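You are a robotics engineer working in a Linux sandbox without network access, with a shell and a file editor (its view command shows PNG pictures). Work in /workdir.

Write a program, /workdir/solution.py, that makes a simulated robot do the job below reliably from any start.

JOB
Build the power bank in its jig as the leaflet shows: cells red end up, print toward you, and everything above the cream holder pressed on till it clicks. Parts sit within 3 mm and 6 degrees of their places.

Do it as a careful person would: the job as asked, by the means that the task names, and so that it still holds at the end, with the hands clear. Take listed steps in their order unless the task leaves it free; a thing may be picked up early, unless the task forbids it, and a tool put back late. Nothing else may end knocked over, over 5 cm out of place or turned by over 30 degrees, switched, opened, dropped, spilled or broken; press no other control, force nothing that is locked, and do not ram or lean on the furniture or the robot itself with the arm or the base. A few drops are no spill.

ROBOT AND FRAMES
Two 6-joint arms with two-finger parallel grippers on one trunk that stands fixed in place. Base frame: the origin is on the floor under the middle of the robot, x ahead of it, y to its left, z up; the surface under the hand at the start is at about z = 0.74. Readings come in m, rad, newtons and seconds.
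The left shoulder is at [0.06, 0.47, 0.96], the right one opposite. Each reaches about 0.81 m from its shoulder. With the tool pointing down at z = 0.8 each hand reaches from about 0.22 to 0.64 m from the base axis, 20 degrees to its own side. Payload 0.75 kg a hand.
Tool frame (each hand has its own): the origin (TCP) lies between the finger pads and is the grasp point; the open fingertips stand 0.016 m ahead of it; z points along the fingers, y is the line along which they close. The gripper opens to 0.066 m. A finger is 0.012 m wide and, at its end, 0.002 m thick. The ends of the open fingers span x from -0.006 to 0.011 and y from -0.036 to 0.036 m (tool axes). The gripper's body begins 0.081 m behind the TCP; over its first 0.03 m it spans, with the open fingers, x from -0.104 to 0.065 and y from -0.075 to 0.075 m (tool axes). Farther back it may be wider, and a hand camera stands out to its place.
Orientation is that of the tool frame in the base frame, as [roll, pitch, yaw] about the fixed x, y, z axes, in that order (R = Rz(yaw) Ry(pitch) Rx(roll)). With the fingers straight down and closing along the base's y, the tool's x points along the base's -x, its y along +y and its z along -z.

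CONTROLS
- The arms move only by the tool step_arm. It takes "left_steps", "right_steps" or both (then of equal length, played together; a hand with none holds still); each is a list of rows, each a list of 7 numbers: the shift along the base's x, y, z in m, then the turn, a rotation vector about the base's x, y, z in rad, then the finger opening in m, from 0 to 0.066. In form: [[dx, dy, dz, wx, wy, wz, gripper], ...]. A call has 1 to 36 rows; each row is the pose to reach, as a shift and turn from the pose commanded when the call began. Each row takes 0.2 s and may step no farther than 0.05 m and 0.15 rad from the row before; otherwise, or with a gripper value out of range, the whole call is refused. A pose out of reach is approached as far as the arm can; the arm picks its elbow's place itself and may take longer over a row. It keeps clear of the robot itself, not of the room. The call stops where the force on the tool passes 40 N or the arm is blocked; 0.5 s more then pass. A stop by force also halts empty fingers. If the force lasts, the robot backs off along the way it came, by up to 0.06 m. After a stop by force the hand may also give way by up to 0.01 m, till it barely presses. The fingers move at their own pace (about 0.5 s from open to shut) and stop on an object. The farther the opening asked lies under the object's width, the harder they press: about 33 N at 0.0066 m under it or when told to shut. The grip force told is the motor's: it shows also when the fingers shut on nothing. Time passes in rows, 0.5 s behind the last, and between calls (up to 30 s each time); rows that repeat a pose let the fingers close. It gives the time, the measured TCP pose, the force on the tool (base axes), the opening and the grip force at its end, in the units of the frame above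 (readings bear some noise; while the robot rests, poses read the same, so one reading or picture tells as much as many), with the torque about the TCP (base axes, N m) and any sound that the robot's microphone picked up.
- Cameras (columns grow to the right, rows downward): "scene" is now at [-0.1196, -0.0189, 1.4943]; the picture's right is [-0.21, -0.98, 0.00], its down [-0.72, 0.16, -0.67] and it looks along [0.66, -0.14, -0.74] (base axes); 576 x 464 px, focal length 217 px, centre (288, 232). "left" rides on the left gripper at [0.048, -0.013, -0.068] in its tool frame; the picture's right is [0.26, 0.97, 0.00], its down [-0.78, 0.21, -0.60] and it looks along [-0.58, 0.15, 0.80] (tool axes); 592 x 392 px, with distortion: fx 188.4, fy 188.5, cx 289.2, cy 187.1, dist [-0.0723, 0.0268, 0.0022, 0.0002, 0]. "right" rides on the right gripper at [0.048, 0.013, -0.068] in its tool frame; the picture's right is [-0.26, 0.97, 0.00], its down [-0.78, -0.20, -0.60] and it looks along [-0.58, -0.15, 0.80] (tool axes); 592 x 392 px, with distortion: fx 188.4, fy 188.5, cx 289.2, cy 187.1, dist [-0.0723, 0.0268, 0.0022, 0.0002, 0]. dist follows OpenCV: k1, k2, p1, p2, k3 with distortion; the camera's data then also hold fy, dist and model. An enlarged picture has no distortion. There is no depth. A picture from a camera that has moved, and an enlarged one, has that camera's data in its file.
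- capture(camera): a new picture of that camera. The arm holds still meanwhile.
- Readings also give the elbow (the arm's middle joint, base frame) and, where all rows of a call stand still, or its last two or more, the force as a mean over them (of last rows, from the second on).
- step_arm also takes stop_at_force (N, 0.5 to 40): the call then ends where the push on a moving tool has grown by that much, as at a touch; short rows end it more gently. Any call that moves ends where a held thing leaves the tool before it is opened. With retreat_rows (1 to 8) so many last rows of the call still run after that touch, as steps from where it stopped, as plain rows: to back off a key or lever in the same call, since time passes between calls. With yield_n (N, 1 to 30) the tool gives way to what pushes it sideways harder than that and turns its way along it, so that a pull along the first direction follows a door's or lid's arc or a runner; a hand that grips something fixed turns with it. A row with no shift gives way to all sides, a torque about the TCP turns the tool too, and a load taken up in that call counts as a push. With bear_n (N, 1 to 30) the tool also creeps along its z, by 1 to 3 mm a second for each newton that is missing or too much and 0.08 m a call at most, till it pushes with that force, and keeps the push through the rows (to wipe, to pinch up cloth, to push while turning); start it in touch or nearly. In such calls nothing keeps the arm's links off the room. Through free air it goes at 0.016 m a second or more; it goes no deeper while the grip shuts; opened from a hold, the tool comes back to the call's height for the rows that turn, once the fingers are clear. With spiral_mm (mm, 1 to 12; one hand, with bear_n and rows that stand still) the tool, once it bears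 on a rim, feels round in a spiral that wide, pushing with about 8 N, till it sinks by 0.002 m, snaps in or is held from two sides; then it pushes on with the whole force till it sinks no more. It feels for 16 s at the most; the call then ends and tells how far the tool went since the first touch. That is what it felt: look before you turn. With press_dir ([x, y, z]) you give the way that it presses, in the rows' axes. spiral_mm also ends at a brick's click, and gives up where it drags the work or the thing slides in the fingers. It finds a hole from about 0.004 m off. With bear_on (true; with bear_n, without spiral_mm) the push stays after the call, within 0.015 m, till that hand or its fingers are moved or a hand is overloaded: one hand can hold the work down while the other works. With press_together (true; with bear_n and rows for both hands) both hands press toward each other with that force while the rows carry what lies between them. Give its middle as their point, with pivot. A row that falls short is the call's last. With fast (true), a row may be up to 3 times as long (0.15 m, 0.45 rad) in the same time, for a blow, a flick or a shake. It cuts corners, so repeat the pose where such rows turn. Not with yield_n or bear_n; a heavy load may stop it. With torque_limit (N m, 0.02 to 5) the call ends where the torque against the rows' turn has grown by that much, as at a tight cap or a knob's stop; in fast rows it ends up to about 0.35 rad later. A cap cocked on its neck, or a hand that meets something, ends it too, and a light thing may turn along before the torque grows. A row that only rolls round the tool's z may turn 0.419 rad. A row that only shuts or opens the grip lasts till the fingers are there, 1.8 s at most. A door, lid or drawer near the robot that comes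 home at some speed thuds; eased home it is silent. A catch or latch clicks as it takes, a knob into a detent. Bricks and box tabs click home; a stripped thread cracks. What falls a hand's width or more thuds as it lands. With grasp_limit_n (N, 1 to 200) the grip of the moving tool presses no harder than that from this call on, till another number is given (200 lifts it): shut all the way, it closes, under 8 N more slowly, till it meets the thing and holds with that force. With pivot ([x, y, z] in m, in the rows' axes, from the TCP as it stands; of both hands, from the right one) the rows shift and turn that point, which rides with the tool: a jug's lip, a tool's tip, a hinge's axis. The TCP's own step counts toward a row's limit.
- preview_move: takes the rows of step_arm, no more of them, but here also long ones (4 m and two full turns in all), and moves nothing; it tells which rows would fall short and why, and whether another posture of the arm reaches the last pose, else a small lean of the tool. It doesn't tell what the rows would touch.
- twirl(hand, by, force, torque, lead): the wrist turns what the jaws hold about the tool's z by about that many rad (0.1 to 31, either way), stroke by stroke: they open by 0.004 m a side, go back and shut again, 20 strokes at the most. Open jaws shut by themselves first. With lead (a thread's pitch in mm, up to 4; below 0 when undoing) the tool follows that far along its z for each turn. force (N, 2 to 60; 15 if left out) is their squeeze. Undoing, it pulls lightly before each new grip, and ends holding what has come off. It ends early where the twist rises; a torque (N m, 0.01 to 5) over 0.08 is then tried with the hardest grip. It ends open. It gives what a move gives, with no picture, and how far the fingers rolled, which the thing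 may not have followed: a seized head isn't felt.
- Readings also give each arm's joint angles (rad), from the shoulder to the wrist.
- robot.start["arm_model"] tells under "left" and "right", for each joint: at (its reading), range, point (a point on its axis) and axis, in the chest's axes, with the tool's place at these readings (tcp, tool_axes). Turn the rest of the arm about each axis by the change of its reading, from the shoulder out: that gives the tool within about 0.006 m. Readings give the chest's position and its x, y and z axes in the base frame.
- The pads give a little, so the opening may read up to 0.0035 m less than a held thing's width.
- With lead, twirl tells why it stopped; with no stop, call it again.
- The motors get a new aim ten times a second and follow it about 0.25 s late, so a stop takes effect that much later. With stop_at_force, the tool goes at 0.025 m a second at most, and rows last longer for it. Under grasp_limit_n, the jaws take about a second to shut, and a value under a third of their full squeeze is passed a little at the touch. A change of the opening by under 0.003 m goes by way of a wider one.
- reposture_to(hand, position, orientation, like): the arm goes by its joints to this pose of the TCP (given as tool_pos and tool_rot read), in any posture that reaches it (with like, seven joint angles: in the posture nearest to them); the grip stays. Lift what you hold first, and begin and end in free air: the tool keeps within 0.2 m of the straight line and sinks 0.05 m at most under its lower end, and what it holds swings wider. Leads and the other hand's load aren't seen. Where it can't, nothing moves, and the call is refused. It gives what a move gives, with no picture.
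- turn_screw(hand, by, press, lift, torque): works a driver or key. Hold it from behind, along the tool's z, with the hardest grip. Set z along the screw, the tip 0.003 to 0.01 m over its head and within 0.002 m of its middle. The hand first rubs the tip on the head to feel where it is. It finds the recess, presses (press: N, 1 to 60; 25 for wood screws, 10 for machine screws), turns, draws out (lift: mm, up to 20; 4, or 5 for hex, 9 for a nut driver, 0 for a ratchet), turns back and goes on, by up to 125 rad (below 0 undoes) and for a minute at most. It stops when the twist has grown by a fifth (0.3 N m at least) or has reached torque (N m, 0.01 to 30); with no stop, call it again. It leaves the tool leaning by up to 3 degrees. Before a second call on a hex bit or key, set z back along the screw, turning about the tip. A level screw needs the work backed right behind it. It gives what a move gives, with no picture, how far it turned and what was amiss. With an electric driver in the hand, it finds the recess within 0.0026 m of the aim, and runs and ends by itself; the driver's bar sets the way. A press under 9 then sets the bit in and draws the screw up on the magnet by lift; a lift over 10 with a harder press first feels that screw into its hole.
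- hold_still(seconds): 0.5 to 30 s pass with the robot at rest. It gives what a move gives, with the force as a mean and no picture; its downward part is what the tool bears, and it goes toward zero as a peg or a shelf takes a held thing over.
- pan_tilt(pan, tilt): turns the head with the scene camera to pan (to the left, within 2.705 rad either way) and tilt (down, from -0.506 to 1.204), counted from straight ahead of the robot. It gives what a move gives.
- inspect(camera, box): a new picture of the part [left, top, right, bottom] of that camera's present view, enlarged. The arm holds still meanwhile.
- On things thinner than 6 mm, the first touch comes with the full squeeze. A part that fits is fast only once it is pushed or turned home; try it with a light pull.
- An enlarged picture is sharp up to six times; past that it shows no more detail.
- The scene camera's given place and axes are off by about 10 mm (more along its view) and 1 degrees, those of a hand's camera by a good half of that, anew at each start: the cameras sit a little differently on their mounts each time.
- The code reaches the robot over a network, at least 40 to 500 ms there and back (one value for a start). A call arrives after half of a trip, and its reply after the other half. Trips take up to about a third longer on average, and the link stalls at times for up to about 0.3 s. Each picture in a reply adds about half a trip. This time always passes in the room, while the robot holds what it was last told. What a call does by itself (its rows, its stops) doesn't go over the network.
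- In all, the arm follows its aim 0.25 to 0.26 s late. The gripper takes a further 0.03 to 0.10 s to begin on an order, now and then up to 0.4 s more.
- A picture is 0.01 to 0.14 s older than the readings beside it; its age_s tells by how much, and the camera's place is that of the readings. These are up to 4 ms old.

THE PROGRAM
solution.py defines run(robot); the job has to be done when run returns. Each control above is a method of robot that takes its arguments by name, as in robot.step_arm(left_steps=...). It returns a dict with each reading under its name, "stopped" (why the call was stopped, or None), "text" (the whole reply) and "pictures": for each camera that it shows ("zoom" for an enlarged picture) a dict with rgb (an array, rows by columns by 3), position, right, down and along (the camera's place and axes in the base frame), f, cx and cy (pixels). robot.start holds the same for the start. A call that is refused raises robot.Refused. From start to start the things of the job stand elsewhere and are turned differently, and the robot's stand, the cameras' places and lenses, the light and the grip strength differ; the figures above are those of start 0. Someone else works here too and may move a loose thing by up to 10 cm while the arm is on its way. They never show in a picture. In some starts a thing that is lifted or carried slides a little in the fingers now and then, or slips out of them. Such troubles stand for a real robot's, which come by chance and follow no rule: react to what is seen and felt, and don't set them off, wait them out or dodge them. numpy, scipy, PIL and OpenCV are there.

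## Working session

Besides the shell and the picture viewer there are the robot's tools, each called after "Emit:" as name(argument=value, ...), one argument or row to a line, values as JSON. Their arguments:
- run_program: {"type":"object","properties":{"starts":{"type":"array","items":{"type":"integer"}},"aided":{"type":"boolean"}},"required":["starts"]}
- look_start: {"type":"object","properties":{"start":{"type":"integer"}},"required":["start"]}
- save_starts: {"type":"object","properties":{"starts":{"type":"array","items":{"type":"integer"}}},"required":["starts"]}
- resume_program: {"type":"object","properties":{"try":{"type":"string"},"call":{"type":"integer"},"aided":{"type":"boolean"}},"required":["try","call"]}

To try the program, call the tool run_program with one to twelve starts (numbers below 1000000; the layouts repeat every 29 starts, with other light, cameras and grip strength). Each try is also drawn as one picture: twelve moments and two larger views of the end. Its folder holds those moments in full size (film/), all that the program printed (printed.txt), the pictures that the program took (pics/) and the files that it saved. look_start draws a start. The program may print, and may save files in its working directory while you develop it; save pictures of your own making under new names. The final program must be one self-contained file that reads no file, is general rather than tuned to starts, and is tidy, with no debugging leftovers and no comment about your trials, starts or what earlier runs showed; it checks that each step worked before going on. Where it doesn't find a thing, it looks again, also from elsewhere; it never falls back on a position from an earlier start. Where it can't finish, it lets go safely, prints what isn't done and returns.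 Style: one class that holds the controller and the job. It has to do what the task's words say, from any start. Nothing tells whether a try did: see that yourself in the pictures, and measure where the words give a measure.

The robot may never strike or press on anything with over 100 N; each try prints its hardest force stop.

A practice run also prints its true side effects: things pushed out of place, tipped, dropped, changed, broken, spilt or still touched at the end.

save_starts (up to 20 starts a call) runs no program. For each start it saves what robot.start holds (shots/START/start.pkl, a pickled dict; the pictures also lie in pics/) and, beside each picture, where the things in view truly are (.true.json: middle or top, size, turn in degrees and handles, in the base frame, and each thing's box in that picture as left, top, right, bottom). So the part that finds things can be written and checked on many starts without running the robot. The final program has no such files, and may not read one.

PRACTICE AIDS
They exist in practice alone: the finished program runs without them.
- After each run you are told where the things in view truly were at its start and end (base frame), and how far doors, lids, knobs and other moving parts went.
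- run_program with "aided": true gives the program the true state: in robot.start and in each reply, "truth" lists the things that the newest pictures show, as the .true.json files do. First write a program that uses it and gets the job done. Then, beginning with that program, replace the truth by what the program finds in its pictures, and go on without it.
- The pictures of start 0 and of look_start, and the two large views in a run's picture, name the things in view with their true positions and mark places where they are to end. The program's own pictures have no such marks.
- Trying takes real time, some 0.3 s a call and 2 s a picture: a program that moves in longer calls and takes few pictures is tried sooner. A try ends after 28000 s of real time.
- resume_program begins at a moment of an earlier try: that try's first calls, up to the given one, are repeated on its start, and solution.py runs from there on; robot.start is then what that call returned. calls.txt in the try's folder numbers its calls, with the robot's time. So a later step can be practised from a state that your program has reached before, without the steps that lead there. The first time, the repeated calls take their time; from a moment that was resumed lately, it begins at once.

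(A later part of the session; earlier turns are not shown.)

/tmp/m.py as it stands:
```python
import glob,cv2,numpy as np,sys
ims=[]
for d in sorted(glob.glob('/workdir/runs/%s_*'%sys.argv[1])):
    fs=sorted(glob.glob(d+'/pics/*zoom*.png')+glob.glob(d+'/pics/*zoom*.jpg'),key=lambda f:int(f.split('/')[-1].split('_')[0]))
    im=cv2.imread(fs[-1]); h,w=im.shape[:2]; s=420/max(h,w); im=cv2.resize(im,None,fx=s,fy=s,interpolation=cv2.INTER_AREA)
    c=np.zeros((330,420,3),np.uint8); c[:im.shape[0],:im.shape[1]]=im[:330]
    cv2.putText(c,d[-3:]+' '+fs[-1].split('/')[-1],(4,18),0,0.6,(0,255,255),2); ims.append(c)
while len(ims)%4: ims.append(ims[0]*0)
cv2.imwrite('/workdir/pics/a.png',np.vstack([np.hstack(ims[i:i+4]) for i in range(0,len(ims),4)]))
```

```bash
cd /workdir; sed -n 140,202p src/f_job.py; grep -n "def reach_costs" -A14 src/g_plan.py; cat dev/rec.py dev/hand0.py; python3 /tmp/m.py 048
```

```text
        """Takes the strain off the joints, so that the arm neither creeps nor bears on anything."""
        arm.ways = np.zeros(6)
        self.play(arm, [arm.joints + self.lead(arm, arm.joints, arm.ways)])

    def swing(self, arm, joints, splits=2):
        """Goes to a posture through free air, in shorter swings if the robot refuses a long one."""
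        ways = np.sign(joints - arm.joints)
        aim = np.clip(joints + self.lead(arm, joints, 0.7 * ways), LOWEST + 0.005, HIGHEST - 0.005)
        tool = chain(aim)[0]
        try:
            self.call("reposture_to", arm, aim, hand=arm.name, position=(tool[:3, 3] + arm.shoulder).tolist(),
                      orientation=Rotation.from_matrix(tool[:3, :3]).as_euler("xyz").tolist(), like=np.insert(aim * arm.signs, 2, 0).tolist())
            arm.ways = ways
            arm.trim *= 0.5
        except self.robot.Refused:
            if splits:
                for stop in ((arm.joints + joints) / 2, joints):
                    self.swing(arm, stop, splits - 1)
            else:
                rows = int(np.abs(joints - arm.joints).sum() / 0.06) + 2
                self.follow(arm, np.linspace(arm.joints, joints, min(rows, 35))[1:], learn=False)

    def follow(self, arm, path, learn=True):
        """Leads the joints along a path, taking up each joint's slack where it turns back."""
        start = last = arm.joints
        lag, aims, driven = arm.aim - arm.joints, [], np.zeros(6, bool)
        for joints in path:
            moving = np.abs(joints - last) > 0.0005
            arm.ways = np.where(moving, np.sign(joints - last), arm.ways)
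            driven |= moving
            lag = np.where(driven, self.lead(arm, joints, arm.ways), lag)
            if not aims:
                aims.append(start + lag)
            aims.append(joints + lag)
            last = np.where(moving, joints, last)
        self.play(arm, aims)
        if learn:
            missing = LEARNING * np.clip(arm.aim - arm.joints - self.lead(arm, arm.joints, arm.ways), -0.008, 0.008)
            telling = np.maximum(np.abs(arm.joints - start), np.abs(last - start)) > 0.003
            arm.trim[(arm.ways > 0).astype(int), np.arange(6)] += np.where(driven & telling, missing, 0)

    def straight(self, arm, start, goal, pace):
        """The joint path from a posture straight to a tool pose, in steps of pace metres at most."""
        begin = self.tool(arm, start)
        step = offset(begin, goal)
        rows = int(np.clip(np.ceil(max(np.linalg.norm(step[:3]), 0.2 * np.linalg.norm(step[3:])) / pace), 1, 34))
        return self.posture_near(arm, nudged(begin, np.outer(np.arange(1, rows + 1) / rows, step)), start)

    def glide(self, arm, goal, pace=8 * MM, learn=True):
        path = self.straight(arm, arm.joints, goal, pace)
        if leeway(path).min() < 0:
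            raise Snag("the way leads out of reach")
        self.follow(arm, path, learn)

    def dip(self, arm, depth):
        """Lowers or raises the tool by the shoulder alone, so that it does not stray."""
        turns = np.linspace(0, -depth / jacobian(arm.joints)[2, 1], count(abs(depth), 2.5 * MM) + 1)[1:]
        self.follow(arm, arm.joints + np.outer(turns, np.eye(6)[1]), learn=False)

    def withdraw(self, arm, goal, pace=8 * MM, learn=True):
        """Glides up to a pose; where that would stretch the arm too far, the shoulder alone lifts the tool as high."""
        if leeway(self.straight(arm, arm.joints, goal, pace)).min() > 0.05:
            self.glide(arm, goal, pace, learn=learn)
5:    def reach_costs(self, arm, *tools):
6-        """The cost of passing through these tool poses, for both wrist postures."""
7-        joints = self.postures(arm, np.array(tools))
8-        room = np.where(np.abs(np.diff(joints, axis=0)).max((0, -1)) < 0.9, self.freedom(arm, joints).min(0), 0)
9-        return np.where(room > 0.1, (0.3 / np.maximum(room, 0.1)) ** 2, np.inf)
10-
11-    def pick_costs(self, arm, tools, widths, room, solids, others=None):
12-        """The cost of coming to these tool poses and of lifting from them, and the opening to come with.
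13-
14-        The fingers keep clear of the solids as they come, and of the others, if there are any, as they close."""
15-        back = tools @ pose(at=-RUN_IN * Z)
16-        costs = self.reach_costs(arm, back, tools, shifted(tools, LIFT * Z)).min(-1)
17-        ok = np.flatnonzero(np.isfinite(costs) & (carry(tools, PALM_SHAPE.corners.reshape(-1, 3))[..., 2].min(1) > TABLE))
18-        run_in = np.minimum(*[hand_gaps(tools[ok] @ pose(at=-by * Z), widths[ok] + 2 * SPARES[1], solids) for by in (0.015, RUN_IN)])
19-        ok, run_in = ok[run_in > -MM], run_in[run_in > -MM]
# ---- development recorder (never part of the final file)
import pickle, time, traceback, os, copy
np.set_printoptions(linewidth=220, suppress=True, precision=3)
import builtins
LOG = []
def print(*a, **k):
    with open('log.txt', 'a') as f: builtins.print(*a, **k, file=f)
def tell(*a):
    print(*a); builtins.print(*a)
KIND = {p.name: p for p in PARTS}
class Recorder:
    def __init__(s, robot):
        s.r = robot; s.start = robot.start; s.Refused = robot.Refused; s.log = []; s.n = 0; s.npic = 0; s.job = None; s.t0 = time.time(); s.views = []
    def __getattr__(s, name):
        def f(**kw):
            try: r = getattr(s.r, name)(**kw)
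            except s.Refused as e:
                s.log.append(dict(call=name, kw=kw, n=s.n, refused=str(e))); print('REFUSED', name, str(e)[:40 if name == 'reposture_to' else 200]); raise
            s.n += 1
            e = {k: v for k, v in r.items() if k != 'pictures'}; e.update(call=name, kw=kw, n=s.n); s.log.append(e); s.last = r
            for k in r:
                if 'sound' in k or 'heard' in k: print('  SOUND', s.n, k, r[k])
            if r.get('stopped'): print('  STOPPED', s.n, r['stopped'])
            return r
        return f
def save_view(job, pic, arm):
    n = job.robot.n
    cv2.imwrite('v%04d.png' % n, pic.rgb[..., ::-1])
    job.robot.views.append(dict(n=n, f=pic.f, centre=pic.centre, pose=pic.pose.copy(), blockers=pic.blockers, arm=arm.name if arm else None,
        tools={a.name: job.tool(a) for a in job.arms}, openings={a.name: a.opening for a in job.arms}))
    pic.n = n
def checkpoint(job, name=None):
    state = {k: v for k, v in job.__dict__.items() if k not in ('robot', 'lenses', 'setbacks')}
    for t in job.things: t.part = t.part.name
    pickle.dump(state, open('state_%04d.pkl' % job.robot.n, 'wb'))
    for t in job.things: t.part = KIND[t.part]
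    if name != 'quiet': print('checkpoint', job.robot.n, name or '', 'real %.0f s' % (time.time() - job.robot.t0))
def restore(job, path):
    job.__dict__.update(pickle.load(open(path, 'rb'))); job.robot.n = int(path[-8:-4])
    for t in job.things: t.part = KIND[t.part]
    job.note(job.robot.start)
class Dev(PowerBankBuilder):
    def trace(self, tag, found, before, frame=None, at=None):
        after = frame if found is None else found.pose
        step = offset(before, after)
        if at is not None:
            step[:3] = carry(after, at) - at
        if found is None:
            step[:3] = carry(after, PAD) - carry(before, PAD)
        elif frame is not None:
            step = (step.reshape(2, 3) @ frame[:3, :3]).ravel()
        print("   %d %s" % (self.robot.n, tag), "" if found is None else "%.2f/%d" % (found.match, found.seen), (step[:3] * 1e3).round(1), (step[3:] * 1e3).round(),
              "" if found is None else "sd %s %s" % ((np.sqrt(np.diag(found.cover))[:3] * 1e3).round(1), (np.sqrt(np.diag(found.cover))[3:] * 1e3).round()))
    def look(self, arm, points=None):
        pic = super().look(arm, points); save_view(self, pic, arm); checkpoint(self, 'quiet'); return pic
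def develop(robot, f, cls=None):
    R = Recorder(robot); job = (cls or Dev)(R)
    try: f(job)
    except Exception as e: tell('EXC', repr(e)[:300], ' <- '.join('%s:%d' % (fr.name, fr.lineno) for fr in traceback.extract_tb(e.__traceback__)[::-1][:8]))
    finally: pickle.dump((R.log, R.views), open('log.pkl', 'wb')); tell('calls', R.n, 'pics', len(R.views), 'real %.0f s' % (time.time() - R.t0), 'cpu %.0f' % time.process_time())
def tl(az, tilt, roll=0):
    """tool rotation: z tilted from straight down toward azimuth az (station frame); roll 0 = camera on the inner side"""
    return turn(Z * az * DEG) @ turn(Y * (180 - tilt) * DEG) @ turn(Z * roll * DEG)
def at_pad(rot, p): return pose(rot, np.array(p) * MM - rot @ PAD)
def goto(job, arm, T):
    S = job.postures(arm, T); S = S[leeway(S) > 0.02]
    if not len(S): raise Snag('no ik %s' % T[:3, 3])
    job.swing(arm, S[np.abs(S - arm.joints).sum(1).argmin()])
def miss(job, arm, T): return ((carry(job.tool(arm), PAD) - carry(T, PAD)) * 1e3).round(2), (offset(T, job.tool(arm))[3:] * 1e3).round(0)
def new_thing(part, m): return Record(part=part, pose=m, mishaps=0, seated=False)
def rough0(job):
    def at(part, x, y, z, yaw, rest=UPRIGHT):
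        m = pose(turn(Z * np.pi / 2), (-0.065, -0.6225, -0.748)) @ pose(turn(Z * yaw * DEG), (x, y, z)) @ rest
        return new_thing(part, m @ pose(at=-part.middle))
    T = [at(CELL, *c, 0) for c in ((.448,.295,.7805),(.448,.243,.7805),(.448,.191,.7805),(.374,.163,.7725),(.546,.315,.7805),(.513,.243,.7805),(.513,.191,.7805),(.513,.139,.7805))]
    T += [at(HOLDER,.653,.305,.762,123), at(RAIL,.599,.088,.7605,-146), at(RAIL,.41,.046,.754,97,ON_FRONT), at(BOARD,.5,.022,.7605,-90), at(DISPLAY,.501,-.138,.756,88),
          at(SHELL,.594,-.244,.792,44), at(LID,.376,-.318,.755,83), at(BUTTON,.453,-.2,.755,0), at(PLUG,.575,-.335,.758,0), at(PLUG,.535,.07,.758,0), at(PLUG,.33,-.17,.7445,0,ON_FRONT)]
    return T
```

View /workdir/pics/a.png

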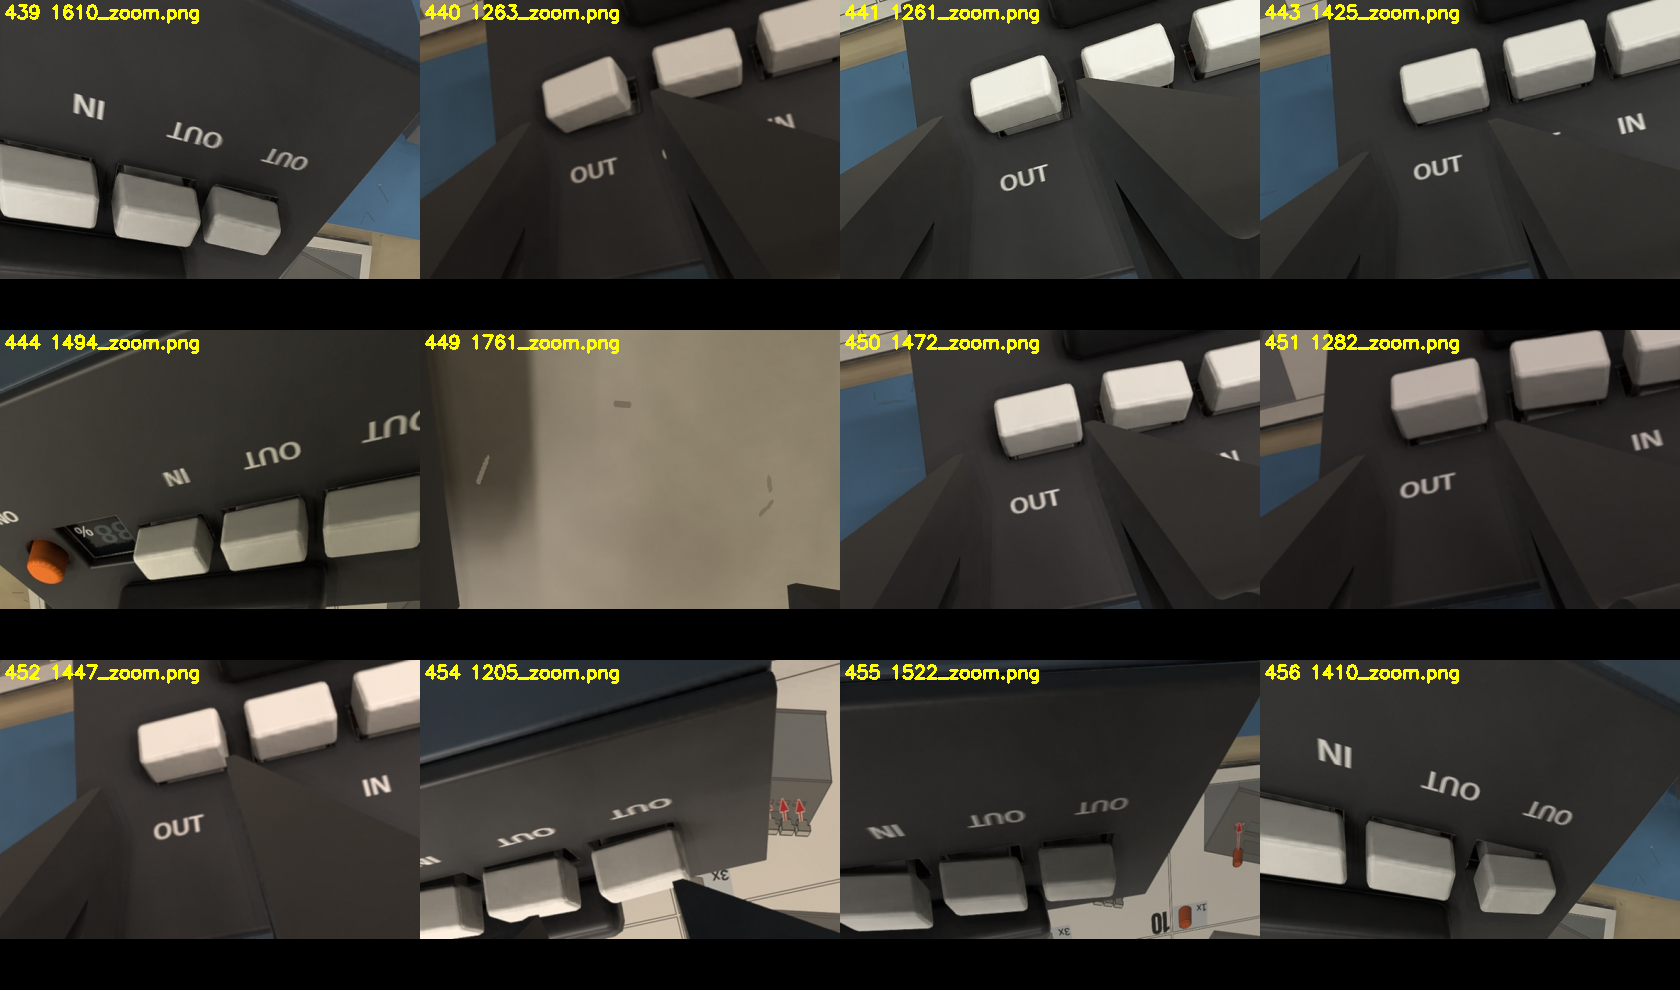

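```bash
cd /workdir; ls -la runs | head -40; ls runs/047_start409/ | grep -v "^v[0-9]\|^state" ; ls runs/047_start409/ | grep state | tail -3; tail -5 runs/047_start409/calls.txt; tail -40 runs/047_start409/log.txt; tail -3 runs/047_start409/printed.txt; du -sh /workdir; nproc
```

```text
total 88
drwxr-xr-x 8 agent agent  4096 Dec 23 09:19 .
drwxr-xr-x 8 agent agent  4096 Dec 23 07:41 ..
lrwxrwxrwx 1 agent agent    22 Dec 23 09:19 047_start406 -> /tmp/keep/047_start406
lrwxrwxrwx 1 agent agent    22 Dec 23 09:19 047_start407 -> /tmp/keep/047_start407
lrwxrwxrwx 1 agent agent    22 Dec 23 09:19 047_start408 -> /tmp/keep/047_start408
lrwxrwxrwx 1 agent agent    22 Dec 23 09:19 047_start409 -> /tmp/keep/047_start409
lrwxrwxrwx 1 agent agent    22 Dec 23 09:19 047_start413 -> /tmp/keep/047_start413
lrwxrwxrwx 1 agent agent    22 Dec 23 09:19 047_start415 -> /tmp/keep/047_start415
lrwxrwxrwx 1 agent agent    22 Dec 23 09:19 047_start416 -> /tmp/keep/047_start416
lrwxrwxrwx 1 agent agent    22 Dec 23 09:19 047_start417 -> /tmp/keep/047_start417
lrwxrwxrwx 1 agent agent    22 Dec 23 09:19 047_start418 -> /tmp/keep/047_start418
lrwxrwxrwx 1 agent agent    22 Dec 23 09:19 047_start419 -> /tmp/keep/047_start419
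lrwxrwxrwx 1 agent agent    22 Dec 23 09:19 047_start424 -> /tmp/keep/047_start424
lrwxrwxrwx 1 agent agent    22 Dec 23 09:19 047_start433 -> /tmp/keep/047_start433
lrwxrwxrwx 1 agent agent    22 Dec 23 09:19 048_start439 -> /tmp/keep/048_start439
lrwxrwxrwx 1 agent agent    22 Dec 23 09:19 048_start440 -> /tmp/keep/048_start440
lrwxrwxrwx 1 agent agent    22 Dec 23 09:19 048_start441 -> /tmp/keep/048_start441
lrwxrwxrwx 1 agent agent    22 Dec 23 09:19 048_start443 -> /tmp/keep/048_start443
lrwxrwxrwx 1 agent agent    22 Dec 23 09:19 048_start444 -> /tmp/keep/048_start444
lrwxrwxrwx 1 agent agent    22 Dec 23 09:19 048_start449 -> /tmp/keep/048_start449
lrwxrwxrwx 1 agent agent    22 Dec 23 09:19 048_start450 -> /tmp/keep/048_start450
lrwxrwxrwx 1 agent agent    22 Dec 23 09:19 048_start451 -> /tmp/keep/048_start451
lrwxrwxrwx 1 agent agent    22 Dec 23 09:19 048_start452 -> /tmp/keep/048_start452
lrwxrwxrwx 1 agent agent    22 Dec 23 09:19 048_start454 -> /tmp/keep/048_start454
lrwxrwxrwx 1 agent agent    22 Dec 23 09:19 048_start455 -> /tmp/keep/048_start455
lrwxrwxrwx 1 agent agent    22 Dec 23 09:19 048_start456 -> /tmp/keep/048_start456
drwxr-xr-x 4 agent agent 12288 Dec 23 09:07 049_start406
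drwxr-xr-x 4 agent agent 20480 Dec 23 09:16 049_start407
drwxr-xr-x 4 agent agent 12288 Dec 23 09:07 049_start408
drwxr-xr-x 4 agent agent 12288 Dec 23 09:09 049_start409
drwxr-xr-x 4 agent agent 12288 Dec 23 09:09 049_start440
drwxr-xr-x 4 agent agent 12288 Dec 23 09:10 049_start441
calls.txt
film
film.png
log.pkl
log.txt
pics
printed.txt
solution.py
state_1248.pkl
state_1254.pkl
state_1260.pkl
1256 2245.4 s reposture_to
1257 2247.3 s reposture_to
1258 2248.9 s step_arm
1259 2251.9 s reposture_to
1260 2252.3 s inspect
   1213 stack left 0.75/209 [ 1.7  0.1 -0.3] [-5.  1. -0.] sd [0.5 0.2 0.2] [2. 2. 2.]
   1213   thing 0.78/36 [ 3.1 -0.7  2.3] [  24. -101.  -47.] sd [1.6 0.6 0.9] [17. 15. 12.]
   alight 1216 [-0.3  0.7  4.3] [1.  0.6 0.4]
    F 2.2 [-0.2  0.3 -0.9] [2.3, 2.3, 7.0]
    F 4.3 [-0.2  0.2 -1.5] [-2.0, -4.6, 7.9]
    F 6.5 [-0.1  0.1 -2. ] [-5.2, -7.3, 11.2]
    F 8.7 [ 0.2  0.2 -2.5] [2.6, 2.2, 12.7]
    F 10.8 [ 0.2  0.2 -2.7] [-5.2, -6.2, 14.0]
    F 13.0 [ 0.2  0.3 -2.8] [2.6, 3.4, 16.6]
   jab 1223 [-0.1 -1.   2.9] [ -1. -13.   2.]
   1224 stack right 0.72/70 [-0.2 -0.2 -0.4] [-1. -2.  3.] sd [0.4 0.5 0.4] [5. 4. 3.]
   1224   thing 0.88/33 [-0.3 -0.2 -0.4] [-18. -30. -15.] sd [0.4 0.3 0.8] [16. 27. 15.]
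   1225 stack left 0.73/169 [ 0.2 -0.1  0.1] [-2. -3.  2.] sd [0.4 0.2 0.2] [2. 2. 1.]
   1225   thing 0.65/14 [ 0.  -0.1  0.4] [1. 4. 2.] sd [0.4 0.2 0.2] [14. 24. 15.]
   1228 stack right 0.75/116 [ 0.3  0.  -0.1] [1. 1. 1.] sd [0.4 0.5 0.4] [5. 4. 3.]
   1228   thing 0.86/49 [-0.6  0.2  2. ] [24. -7.  3.] sd [0.4 0.5 0.8] [16. 18. 13.]
   seated 0.86 [-0.6  0.2  3.6 23.5 -7.1  3.3]
   1233 stack right 0.72/176 [-1.1  1.2  0.7] [-0. -1.  2.] sd [0.3 0.5 0.2] [4. 3. 3.]
   press plug [-38.  -0. 107.] tilt 41 roll 0
   alight 1235 [-0.4 -0.1  6.4] [-0.7  0.2  1.2]
    F 1.1 [-0.5  0.8 -0.4] [4.6, 4.0, 3.7]
    F 2.3 [ 0.   0.2 -0.6] [-10.5, -7.1, 3.5]
    F 3.4 [-0.5  0.5 -0.6] [4.8, 3.9, 5.2]
    F 4.6 [ 0.6  0.2 -0.8] [-11.0, -7.9, 4.8]
    F 5.7 [ 0.3  0.6 -0.8] [2.5, 2.3, 7.1]
    F 6.9 [ 2.   1.2 -2.3] [-6.3, -5.3, 8.0]
   1244 stack right 0.70/189 [-0.1  0.1 -0.2] [-0.  1. -1.] sd [0.3 0.5 0.3] [4. 3. 3.]
   1244   thing 0.79/51 [ 0.3 -0.1  0.2] [ 17.  72. -36.] sd [0.4 0.5 0.5] [14. 15. 16.]
   seated 0.79 [  0.3  -0.1   2.   16.7  72.1 -35.8]
   1248 stack right 0.76/184 [0.1 0.1 0.2] [-1.  3. -0.] sd [0.2 0.4 0.2] [4. 3. 3.]
   press plug [-35.  -0. 106.] tilt 41 roll 0
   alight 1250 [-0.8  1.   5.9] [0.1 0.8 0.4]
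  SOUND 1251 heard snap
    F 1.4 [ 0.7 -0.5 -0.9] [-5.8, -5.7, 5.6]
   1254 stack right 0.76/183 [ 0.1 -0.  -0.2] [-0.  0.  1.] sd [0.2 0.4 0.2] [4. 3. 3.]
   1254   thing 0.75/51 [0.1 0.3 0.6] [ 10.  75. -31.] sd [0.3 0.5 0.5] [16. 16. 19.]
   seated 0.75 [  0.1   0.3   0.6  10.4  74.7 -31.5]
The power bank is built.
ce:65 ce:46 ce:49 ce:30 ce:71 ce:63 ce:63 ce:46 ho:49 ra!:13 ra:44 ra!:36 ra!:27 ra:87 bo:80 di:50 sh:56 li:53 bu:46 pl:36 pl:82 pl:106 owed 0 left 0
calls 1260 pics 319 real 2747 s cpu 385
ce:65 ce:46 ce:49 ce:30 ce:71 ce:63 ce:63 ce:46 ho:49 ra!:13 ra:44 ra!:36 ra!:27 ra:87 bo:80 di:50 sh:56 li:53 bu:46 pl:36 pl:82 pl:106 owed 0 left 0
calls 1260 pics 319 real 2747 s cpu 385
1011M	/workdir
2
```

```bash
cd /workdir; cat src/i_survey.py; cat dev/vw.py; cat dev/ed.py
```

```text
    # ------------------------------------------------------------ finding the parts

    def balance(self, pic):
        """Learns a camera's colour cast from the mat in a picture."""
        points = np.insert(np.mgrid[-0.39:0.39:0.01, -0.2:0.1:0.01].reshape(2, -1).T, 2, 0, axis=1)
        pixels = project(pic, points)[0]
        seen = in_view(pic, pixels)
        seen[seen] = ~hidden(points[seen], pic.pose[:3, 3], np.vstack([pic.blockers, placed((FIXTURES, EYE)).planes]))
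        if seen.any():
            self.mat_colours[pic.name] = np.vstack([self.mat_colours.get(pic.name, np.zeros((0, 3))), lookup(pic.smooth, pixels[seen])])

    def explain(self, pic, but=None):
        """Tells a picture what is known to be in it, but for one thing."""
        known = self.lying(but) + [(BASE, EYE)]
        pic.gain = np.float32(MAT_COLOUR / np.median(self.mat_colours.get(pic.name, [MAT_COLOUR]), axis=0))
        pic.blockers = placed(*pic.hands, *known, (FIXTURES, EYE), (PLATFORM, self.room)).planes
        pic.stack, pic.cover = placed((self.stack(), EYE)), about(spread(1.5 * MM, 0.003), EYE, -0.1 * Y)
        pic.expected[:] = 0
        expect(pic, MAT, EYE)
        pic.expected |= np.uint16(2) * (cv2.erode(pic.expected, np.ones((13, 13))) == 0)
        for body, m in known + [(FIXTURES, EYE)]:
            expect(pic, body, m)
        for body, m in pic.hands + [(WALLS, EYE), (PLATFORM, self.room)]:
            expect(pic, body, m, True)
        return pic

    def overview(self):
        """Pictures of the whole table from the scene camera."""
        for arm in self.arms:
            self.park(arm)
        return [self.look(None, box_corners((self.midline + x, -0.13, 0.01), (0.2, 0.27, 0.02))) for x in (-0.34, 0, 0.34)]

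    def peer(self, points, facing=Z, but=None, sights=None):
        """A near picture of some points, if may be from the side that they face, by a hand that stays high over the table."""
        middle, options, sights = points.mean(0), [], points if sights is None else sights
        hiders, solids = placed(*self.lying(but), (BASE, EYE), (PLATFORM, self.room)).planes, self.obstacles()
        nearest = max(0.19, 1.1 * np.ptp(points, axis=0).max())
        for arm in self.arms:
            joints = np.vstack([self.vantages(arm, middle, nearest + more, (0, 65 * DEG), 700) for more in (0, 0.04, 0.09, 0.16)])
            tools = self.tool(arm, joints)
            eyes = (tools @ arm.eye)[:, :3, 3]
            costs = 12 * np.linalg.norm(eyes - middle, axis=1) - 5 * unit(eyes - middle) @ facing + 0.2 * np.abs(joints - arm.joints).sum(1)
            costs += self.random.uniform(0, 0.5 * self.mishaps, len(costs)) + 6 * np.mean([hidden(eyes, sight, hiders) for sight in sights[::len(sights) // 16 + 1]], 0)
            best = cheapest(np.where(carry(tools, SKIN[::4, :3])[..., 2].min(1) > 0.105, costs, np.inf), 60)
            best = best[self.arm_gaps(arm, joints[best], solids) > 0.015] if len(best) else best
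            options += [(costs[i], arm, joints[i]) for i in best]
        if not options:
            raise Snag("no camera gets near enough")
        _, arm, joints = min(options, key=lambda option: option[0])
        self.park(self.other(arm))
        self.travel(arm, joints, wary=True)
        if arm.width < 0.03 and not arm.held:
            self.grip(arm, 0.045)
        return self.look(arm, points)

    def loose(self, part=None):
        return [thing for thing in self.things if not thing.seated and part in (None, thing.part)]

    def missing(self):
        return [part for part in PARTS if sum(thing.part is part for thing in self.things) < len(part.seats)]

    def forget(self, thing):
        self.things = [each for each in self.things if each is not thing]
        self.last_seen[thing.part.name] = thing.pose[:3, 3]

    def recognise(self, pics, more=()):
        """Looks in some pictures for the missing parts, with more pictures to bear them out.

        It adds those that it is sure of to the things, and tells the doubtful ones, the likeliest first."""
        grids, doubts, views = [], [], [self.explain(pic) for pic in (*pics, *more)]
        for pic in pics:
            pixels = np.moveaxis(np.mgrid[1:pic.size[1] - 1:2, 1:pic.size[0] - 1:2][::-1], 0, -1).astype(float)
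            spots = ray_to_level(pic, pixels, 0.01)
            near = ((spots[..., :2] > AREA[0]) & (spots[..., :2] < AREA[1])).all(-1)
            grids.append(Record(pic=pic, pixels=pixels, spots=spots, near=near, like=likeness(pic.smooth[1:-1:2, 1:-1:2] * pic.gain)))
        for colour in ("slate", "cream", "teal", "red", "green", "black", "orange", "white"):
            kinds, tried = [part for part in PARTS if part.colour == colour], []
            size = min(part.size.max() for part in kinds)
            least = np.inf if len(kinds) > 1 else 1.25
            while len(tried) < 3 + 4 * (least == np.inf) and any(part.colour == colour for part in self.missing()):
                strength, first, pixel, spot = max((blob(grid, colour, size, tried) for grid in grids), key=lambda seed: seed[0])
                if strength < 0.07:
                    break
                seeing = [first] + [pic for pic in views if pic is not first and in_view(pic, project(pic, spot)[0], -20)][:2]
                found = max((identify(part, seeing, pixel) for part in kinds), key=lambda each: each.score)
                print("    ", first.name, colour, "%.2f" % strength, (spot * 1e3).round(), "%.2f" % found.score, found.part.name if found.score else "")  #D
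                if found.score < least:
                    tried.append(spot)
                    doubts.append(found)
                    continue
                self.things.append(found)
                for pic in views:
                    expect(pic, found.part.shape, found.pose)
                    pic.blockers = np.vstack([pic.blockers, placed((found.part.shape, found.pose)).planes])
        return sorted((doubt for doubt in doubts if doubt.score > 0.5), key=lambda doubt: -doubt.score)

    def scrutinise(self, guess, scene):
        """What a guess turns out to be from near by, and the picture that shows it.

        A display's side passes for a plug, so a display gets the benefit of the doubt while no other is known."""
        part, middle = guess.part, carry(guess.pose, guess.part.middle)
        frame, facing = box_corners(middle, part.size.max() / 2 + np.array([0.02, 0.02, 0])), unit(Z - 0.5 * unit(middle * [1, 1, 0] + 0.6 * Y))
        pic = self.peer(frame, facing, guess, carry(guess.pose, part.skin.points))
        views = [self.explain(each, guess) for each in [pic] + scene if in_view(each, project(each, middle)[0], 10)][:2]
        options = [identify(kind, views, project(views[0], middle)[0]) for kind in PARTS if kind.colour == part.colour and views]
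        options = [each for each in options if each.score > 0 and not self.doubles(each, guess)]
        options.insert(0, judge(part, guess.pose, views, spread(3 * MM, 0.06)))
        favour = 0.2 * all(thing is guess for thing in self.things if thing.part is DISPLAY)
        return max(options, key=lambda each: each.score + favour * (each.part is DISPLAY)), pic

    def doubles(self, guess, but):
        """Whether a guess is just another known thing of its kind."""
        part = guess.part
        return any(np.linalg.norm(carry(thing.pose, part.middle) - carry(guess.pose, part.middle)) < 0.7 * part.size.min()
                   for thing in self.things if thing.part is part and thing is not but)

    def clear_up(self, doubts, scene):
        """Takes a near look at doubtful things while parts of their colour are missing."""
        for guess in doubts:
            if any(part.colour == guess.part.colour for part in self.missing()) and self.is_vacant(guess):
                found = self.scrutinise(guess, scene)[0]
                print("   doubt", guess.part.name, "%.2f" % guess.score, (guess.pose[:3, 3] * 1e3).round(), found.part.name, "%.2f" % found.score)  #D
                if found.score > (1.1 if found.part.colour == "white" else 0.85) and self.is_vacant(found):
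                    self.things.append(found)

    def is_vacant(self, guess):
        """Whether no known thing lies where a guess has its middle."""
        return distances(carry(guess.pose, guess.part.middle), placed(*self.lying())) > 0.3 * min(guess.part.size.min(), 0.02)

    def check_things(self, pics):
        """Forgets the loose things that the pictures no longer show where they were."""
        for thing in self.loose():
            middle = carry(thing.pose, thing.part.middle)
            views = [self.explain(pic, thing) for pic in pics if in_view(pic, project(pic, middle)[0], 10)][:1]
            check = judge(thing.part, thing.pose, views, spread(MM, 0.02))
            if check.seen > 0.4 and check.score < 0.6 and not self.on_stack(thing):
                print("   gone", thing.part.name, "%.2f" % check.score)  #D
                self.forget(thing)

    def search_for(self, part, scene):
        """Goes over the table with the hands' cameras till a part is found, first where it was lost or may be hidden."""
        spots = np.insert(np.mgrid[-0.52:0.53:0.02, -0.44:0.15:0.02].reshape(2, -1).T, 2, 0.005, axis=1)
        solids = placed(*self.lying(), (BASE, EYE), (FIXTURES, EYE))
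        spots = spots[distances(spots, solids) > 2 * MM]
        wanted = 1.0 + 20 * hidden(spots, scene[0].pose[:3, 3], self.explain(scene[0]).blockers)
        wanted *= 1 + 3 * (np.linalg.norm(spots - self.last_seen.get(part.name, Z), axis=1) < 0.13)
        near = np.abs(spots[:, None] - spots).max(2) < 0.105
        for _ in range(30):
            if self.loose(part) or not wanted.any():
                break
            best = ((near @ wanted) * (wanted > 0)).argmax()
            group = near[best] & (wanted >= wanted[near[best]].max())
            try:
                pic = self.peer(np.vstack([spots[group] + side * 0.02 for side in (-X - Y, X + Y)]), sights=spots[group])
                self.clear_up([guess for guess in self.recognise([pic], scene) if guess.part.colour == part.colour], scene)
                wanted[in_view(pic, project(pic, spots)[0], 10) & ~hidden(spots, pic.pose[:3, 3], pic.blockers) & near[best]] = 0
            except Snag:
                wanted[group] = 0
            wanted[best] = 0
            wanted[group] //= 4

    def survey(self, part):
        """Brings the knowledge of the loose things up to date, and searches hard for a part that is needed now.

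        If it could not be found before, the things of its colour are looked at anew."""
        for thing in self.loose() if self.mishaps % 2 and not self.loose(part) else ():
            if thing.part.colour == part.colour:
                self.forget(thing)
        for looks_left in (2, 1, 0):
            scene = self.overview()
            self.check_things(scene)
            if not looks_left or not self.missing() or len(self.things) >= self.most_found and self.loose(part):
                break
            self.clear_up(self.recognise(scene), scene)
        self.search_for(part, scene)
        self.most_found = len(self.things)
        return scene

    def examine(self, thing, scene):
        """Makes sure from near by how a thing lies."""
        part, middle = thing.part, carry(thing.pose, thing.part.middle)
        found, pic = self.scrutinise(thing, scene)
        print("   examined", part.name, "%.2f" % found.score, (offset(thing.pose, found.pose) * 1e3).round(1), "tilt %.0f" % (np.arccos(found.pose[2, 2]) / DEG))  #D
        if found.score < (0.55 if self.on_stack(thing) else 0.75) or found.part is not part:
            self.forget(thing)
            raise Snag("the %s is not where it was" % part.name)
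        alike = [found.pose] if part.twin is None else [found.pose, found.pose @ part.twin]
        thing.pose, thing.votes = min(alike, key=lambda m: apart(part, m, thing.pose)), 0
        told = self.face(thing, pic)
        if part is SHELL:
            outward = unit(middle - self.arms[int(middle[0] < self.midline)].base[:3, 3])
            for m in sorted((thing.pose, thing.pose @ HALF_TURN), key=lambda m: -m[:3, 1] @ outward):
                with suppress(Snag):
                    told = told or self.face(thing, self.explain(self.peer(carry(m, box_corners((0, -0.038, 0.05), (0.04, 0, 0.025))), -m[:3, 1], thing), thing))

    def face(self, thing, pic):
        """Lets a picture vote between a thing's pose and its twin of the same outline; tells whether it had a say."""
        part = thing.part
        vote = 0 if part.twin is None else np.sign(marked(part, thing.pose, pic) - marked(part, thing.pose @ part.twin, pic))
        if part.twin is not None: print("   vote", part.name, vote, thing.votes, pic.n)  #D
        thing.votes = min(thing.votes + vote, 2)
        if vote < 0 and thing.votes <= 0:
            self.put(thing, thing.pose @ part.twin)
            thing.votes = 1
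        return vote != 0
from sol import *
import pickle
from tile import tile
np.set_printoptions(linewidth=220,suppress=True,precision=2)
KIND={p.name:p for p in PARTS}
def load(run):
    L,V=pickle.load(open('/workdir/runs/%s/log.pkl'%run,'rb')); return L,{v['n']:dict(v,run=run) for v in V}
def view(v):
    rgb=cv2.imread('/workdir/runs/%s/v%04d.png'%(v['run'],v['n']))[...,::-1]; m=v['pose']
    p=picture(dict(rgb=rgb,f=v['f'],cx=v['centre'][0],cy=v['centre'][1],right=m[:3,0],down=m[:3,1],along=m[:3,2],position=m[:3,3])); p.blockers=v['blockers']; return p
def draw(pic,*bodies,gamma=1.0,scale=1):
    im=(255*(pic.rgb[...,::-1]/255.)**gamma).astype(np.uint8); im=cv2.resize(im,None,fx=scale,fy=scale,interpolation=cv2.INTER_CUBIC)
    cols=[(0,255,255),(255,0,255),(0,255,0),(255,255,0),(0,128,255)]
    for k,(b,m) in enumerate(bodies):
        o=outline(b,m,pic)
        for p,n in zip(o.pixels,o.normals):
            t=np.array([n[1],-n[0]])*1.5; p=(p+.5)*scale-.5
            cv2.line(im,tuple(((p-t)*16).astype(int)),tuple(((p+t)*16).astype(int)),cols[k%5],1,cv2.LINE_AA,4)
    return im
def job_from(path):
    job=PowerBankBuilder.__new__(PowerBankBuilder); job.__dict__.update(pickle.load(open('/workdir/runs/'+path,'rb')))
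    job.berth=1.0
    for t in job.things: t.part=KIND[t.part]
    return job
def full_view(run,V,n):
    """a stored picture as look() gave it, and the job at that time"""
    job=job_from('%s/state_%04d.pkl'%(run,n)); p=view(V[n]); arm=next((a for a in job.arms if a.name==V[n]['arm']),None)
    p.hands=[b for a in job.arms for b in job.arm_solids(a)[:1 if a is arm else 3]]; p.name=V[n]['arm'] or 'scene'; p.n=n
    return p,job
import os
os.chdir('/workdir/src')
def sub(f,a,b,n=1):
    s=open(f).read(); assert s.count(a)>=1,(f,a); open(f,'w').write(s.replace(a,b) if n==0 else s.replace(a,b,n))
def between(f,a,b,new):
    s=open(f).read(); i=s.index(a); j=s.index(b,i+1) if b else len(s); open(f,'w').write(s[:i]+new+s[j:])
```

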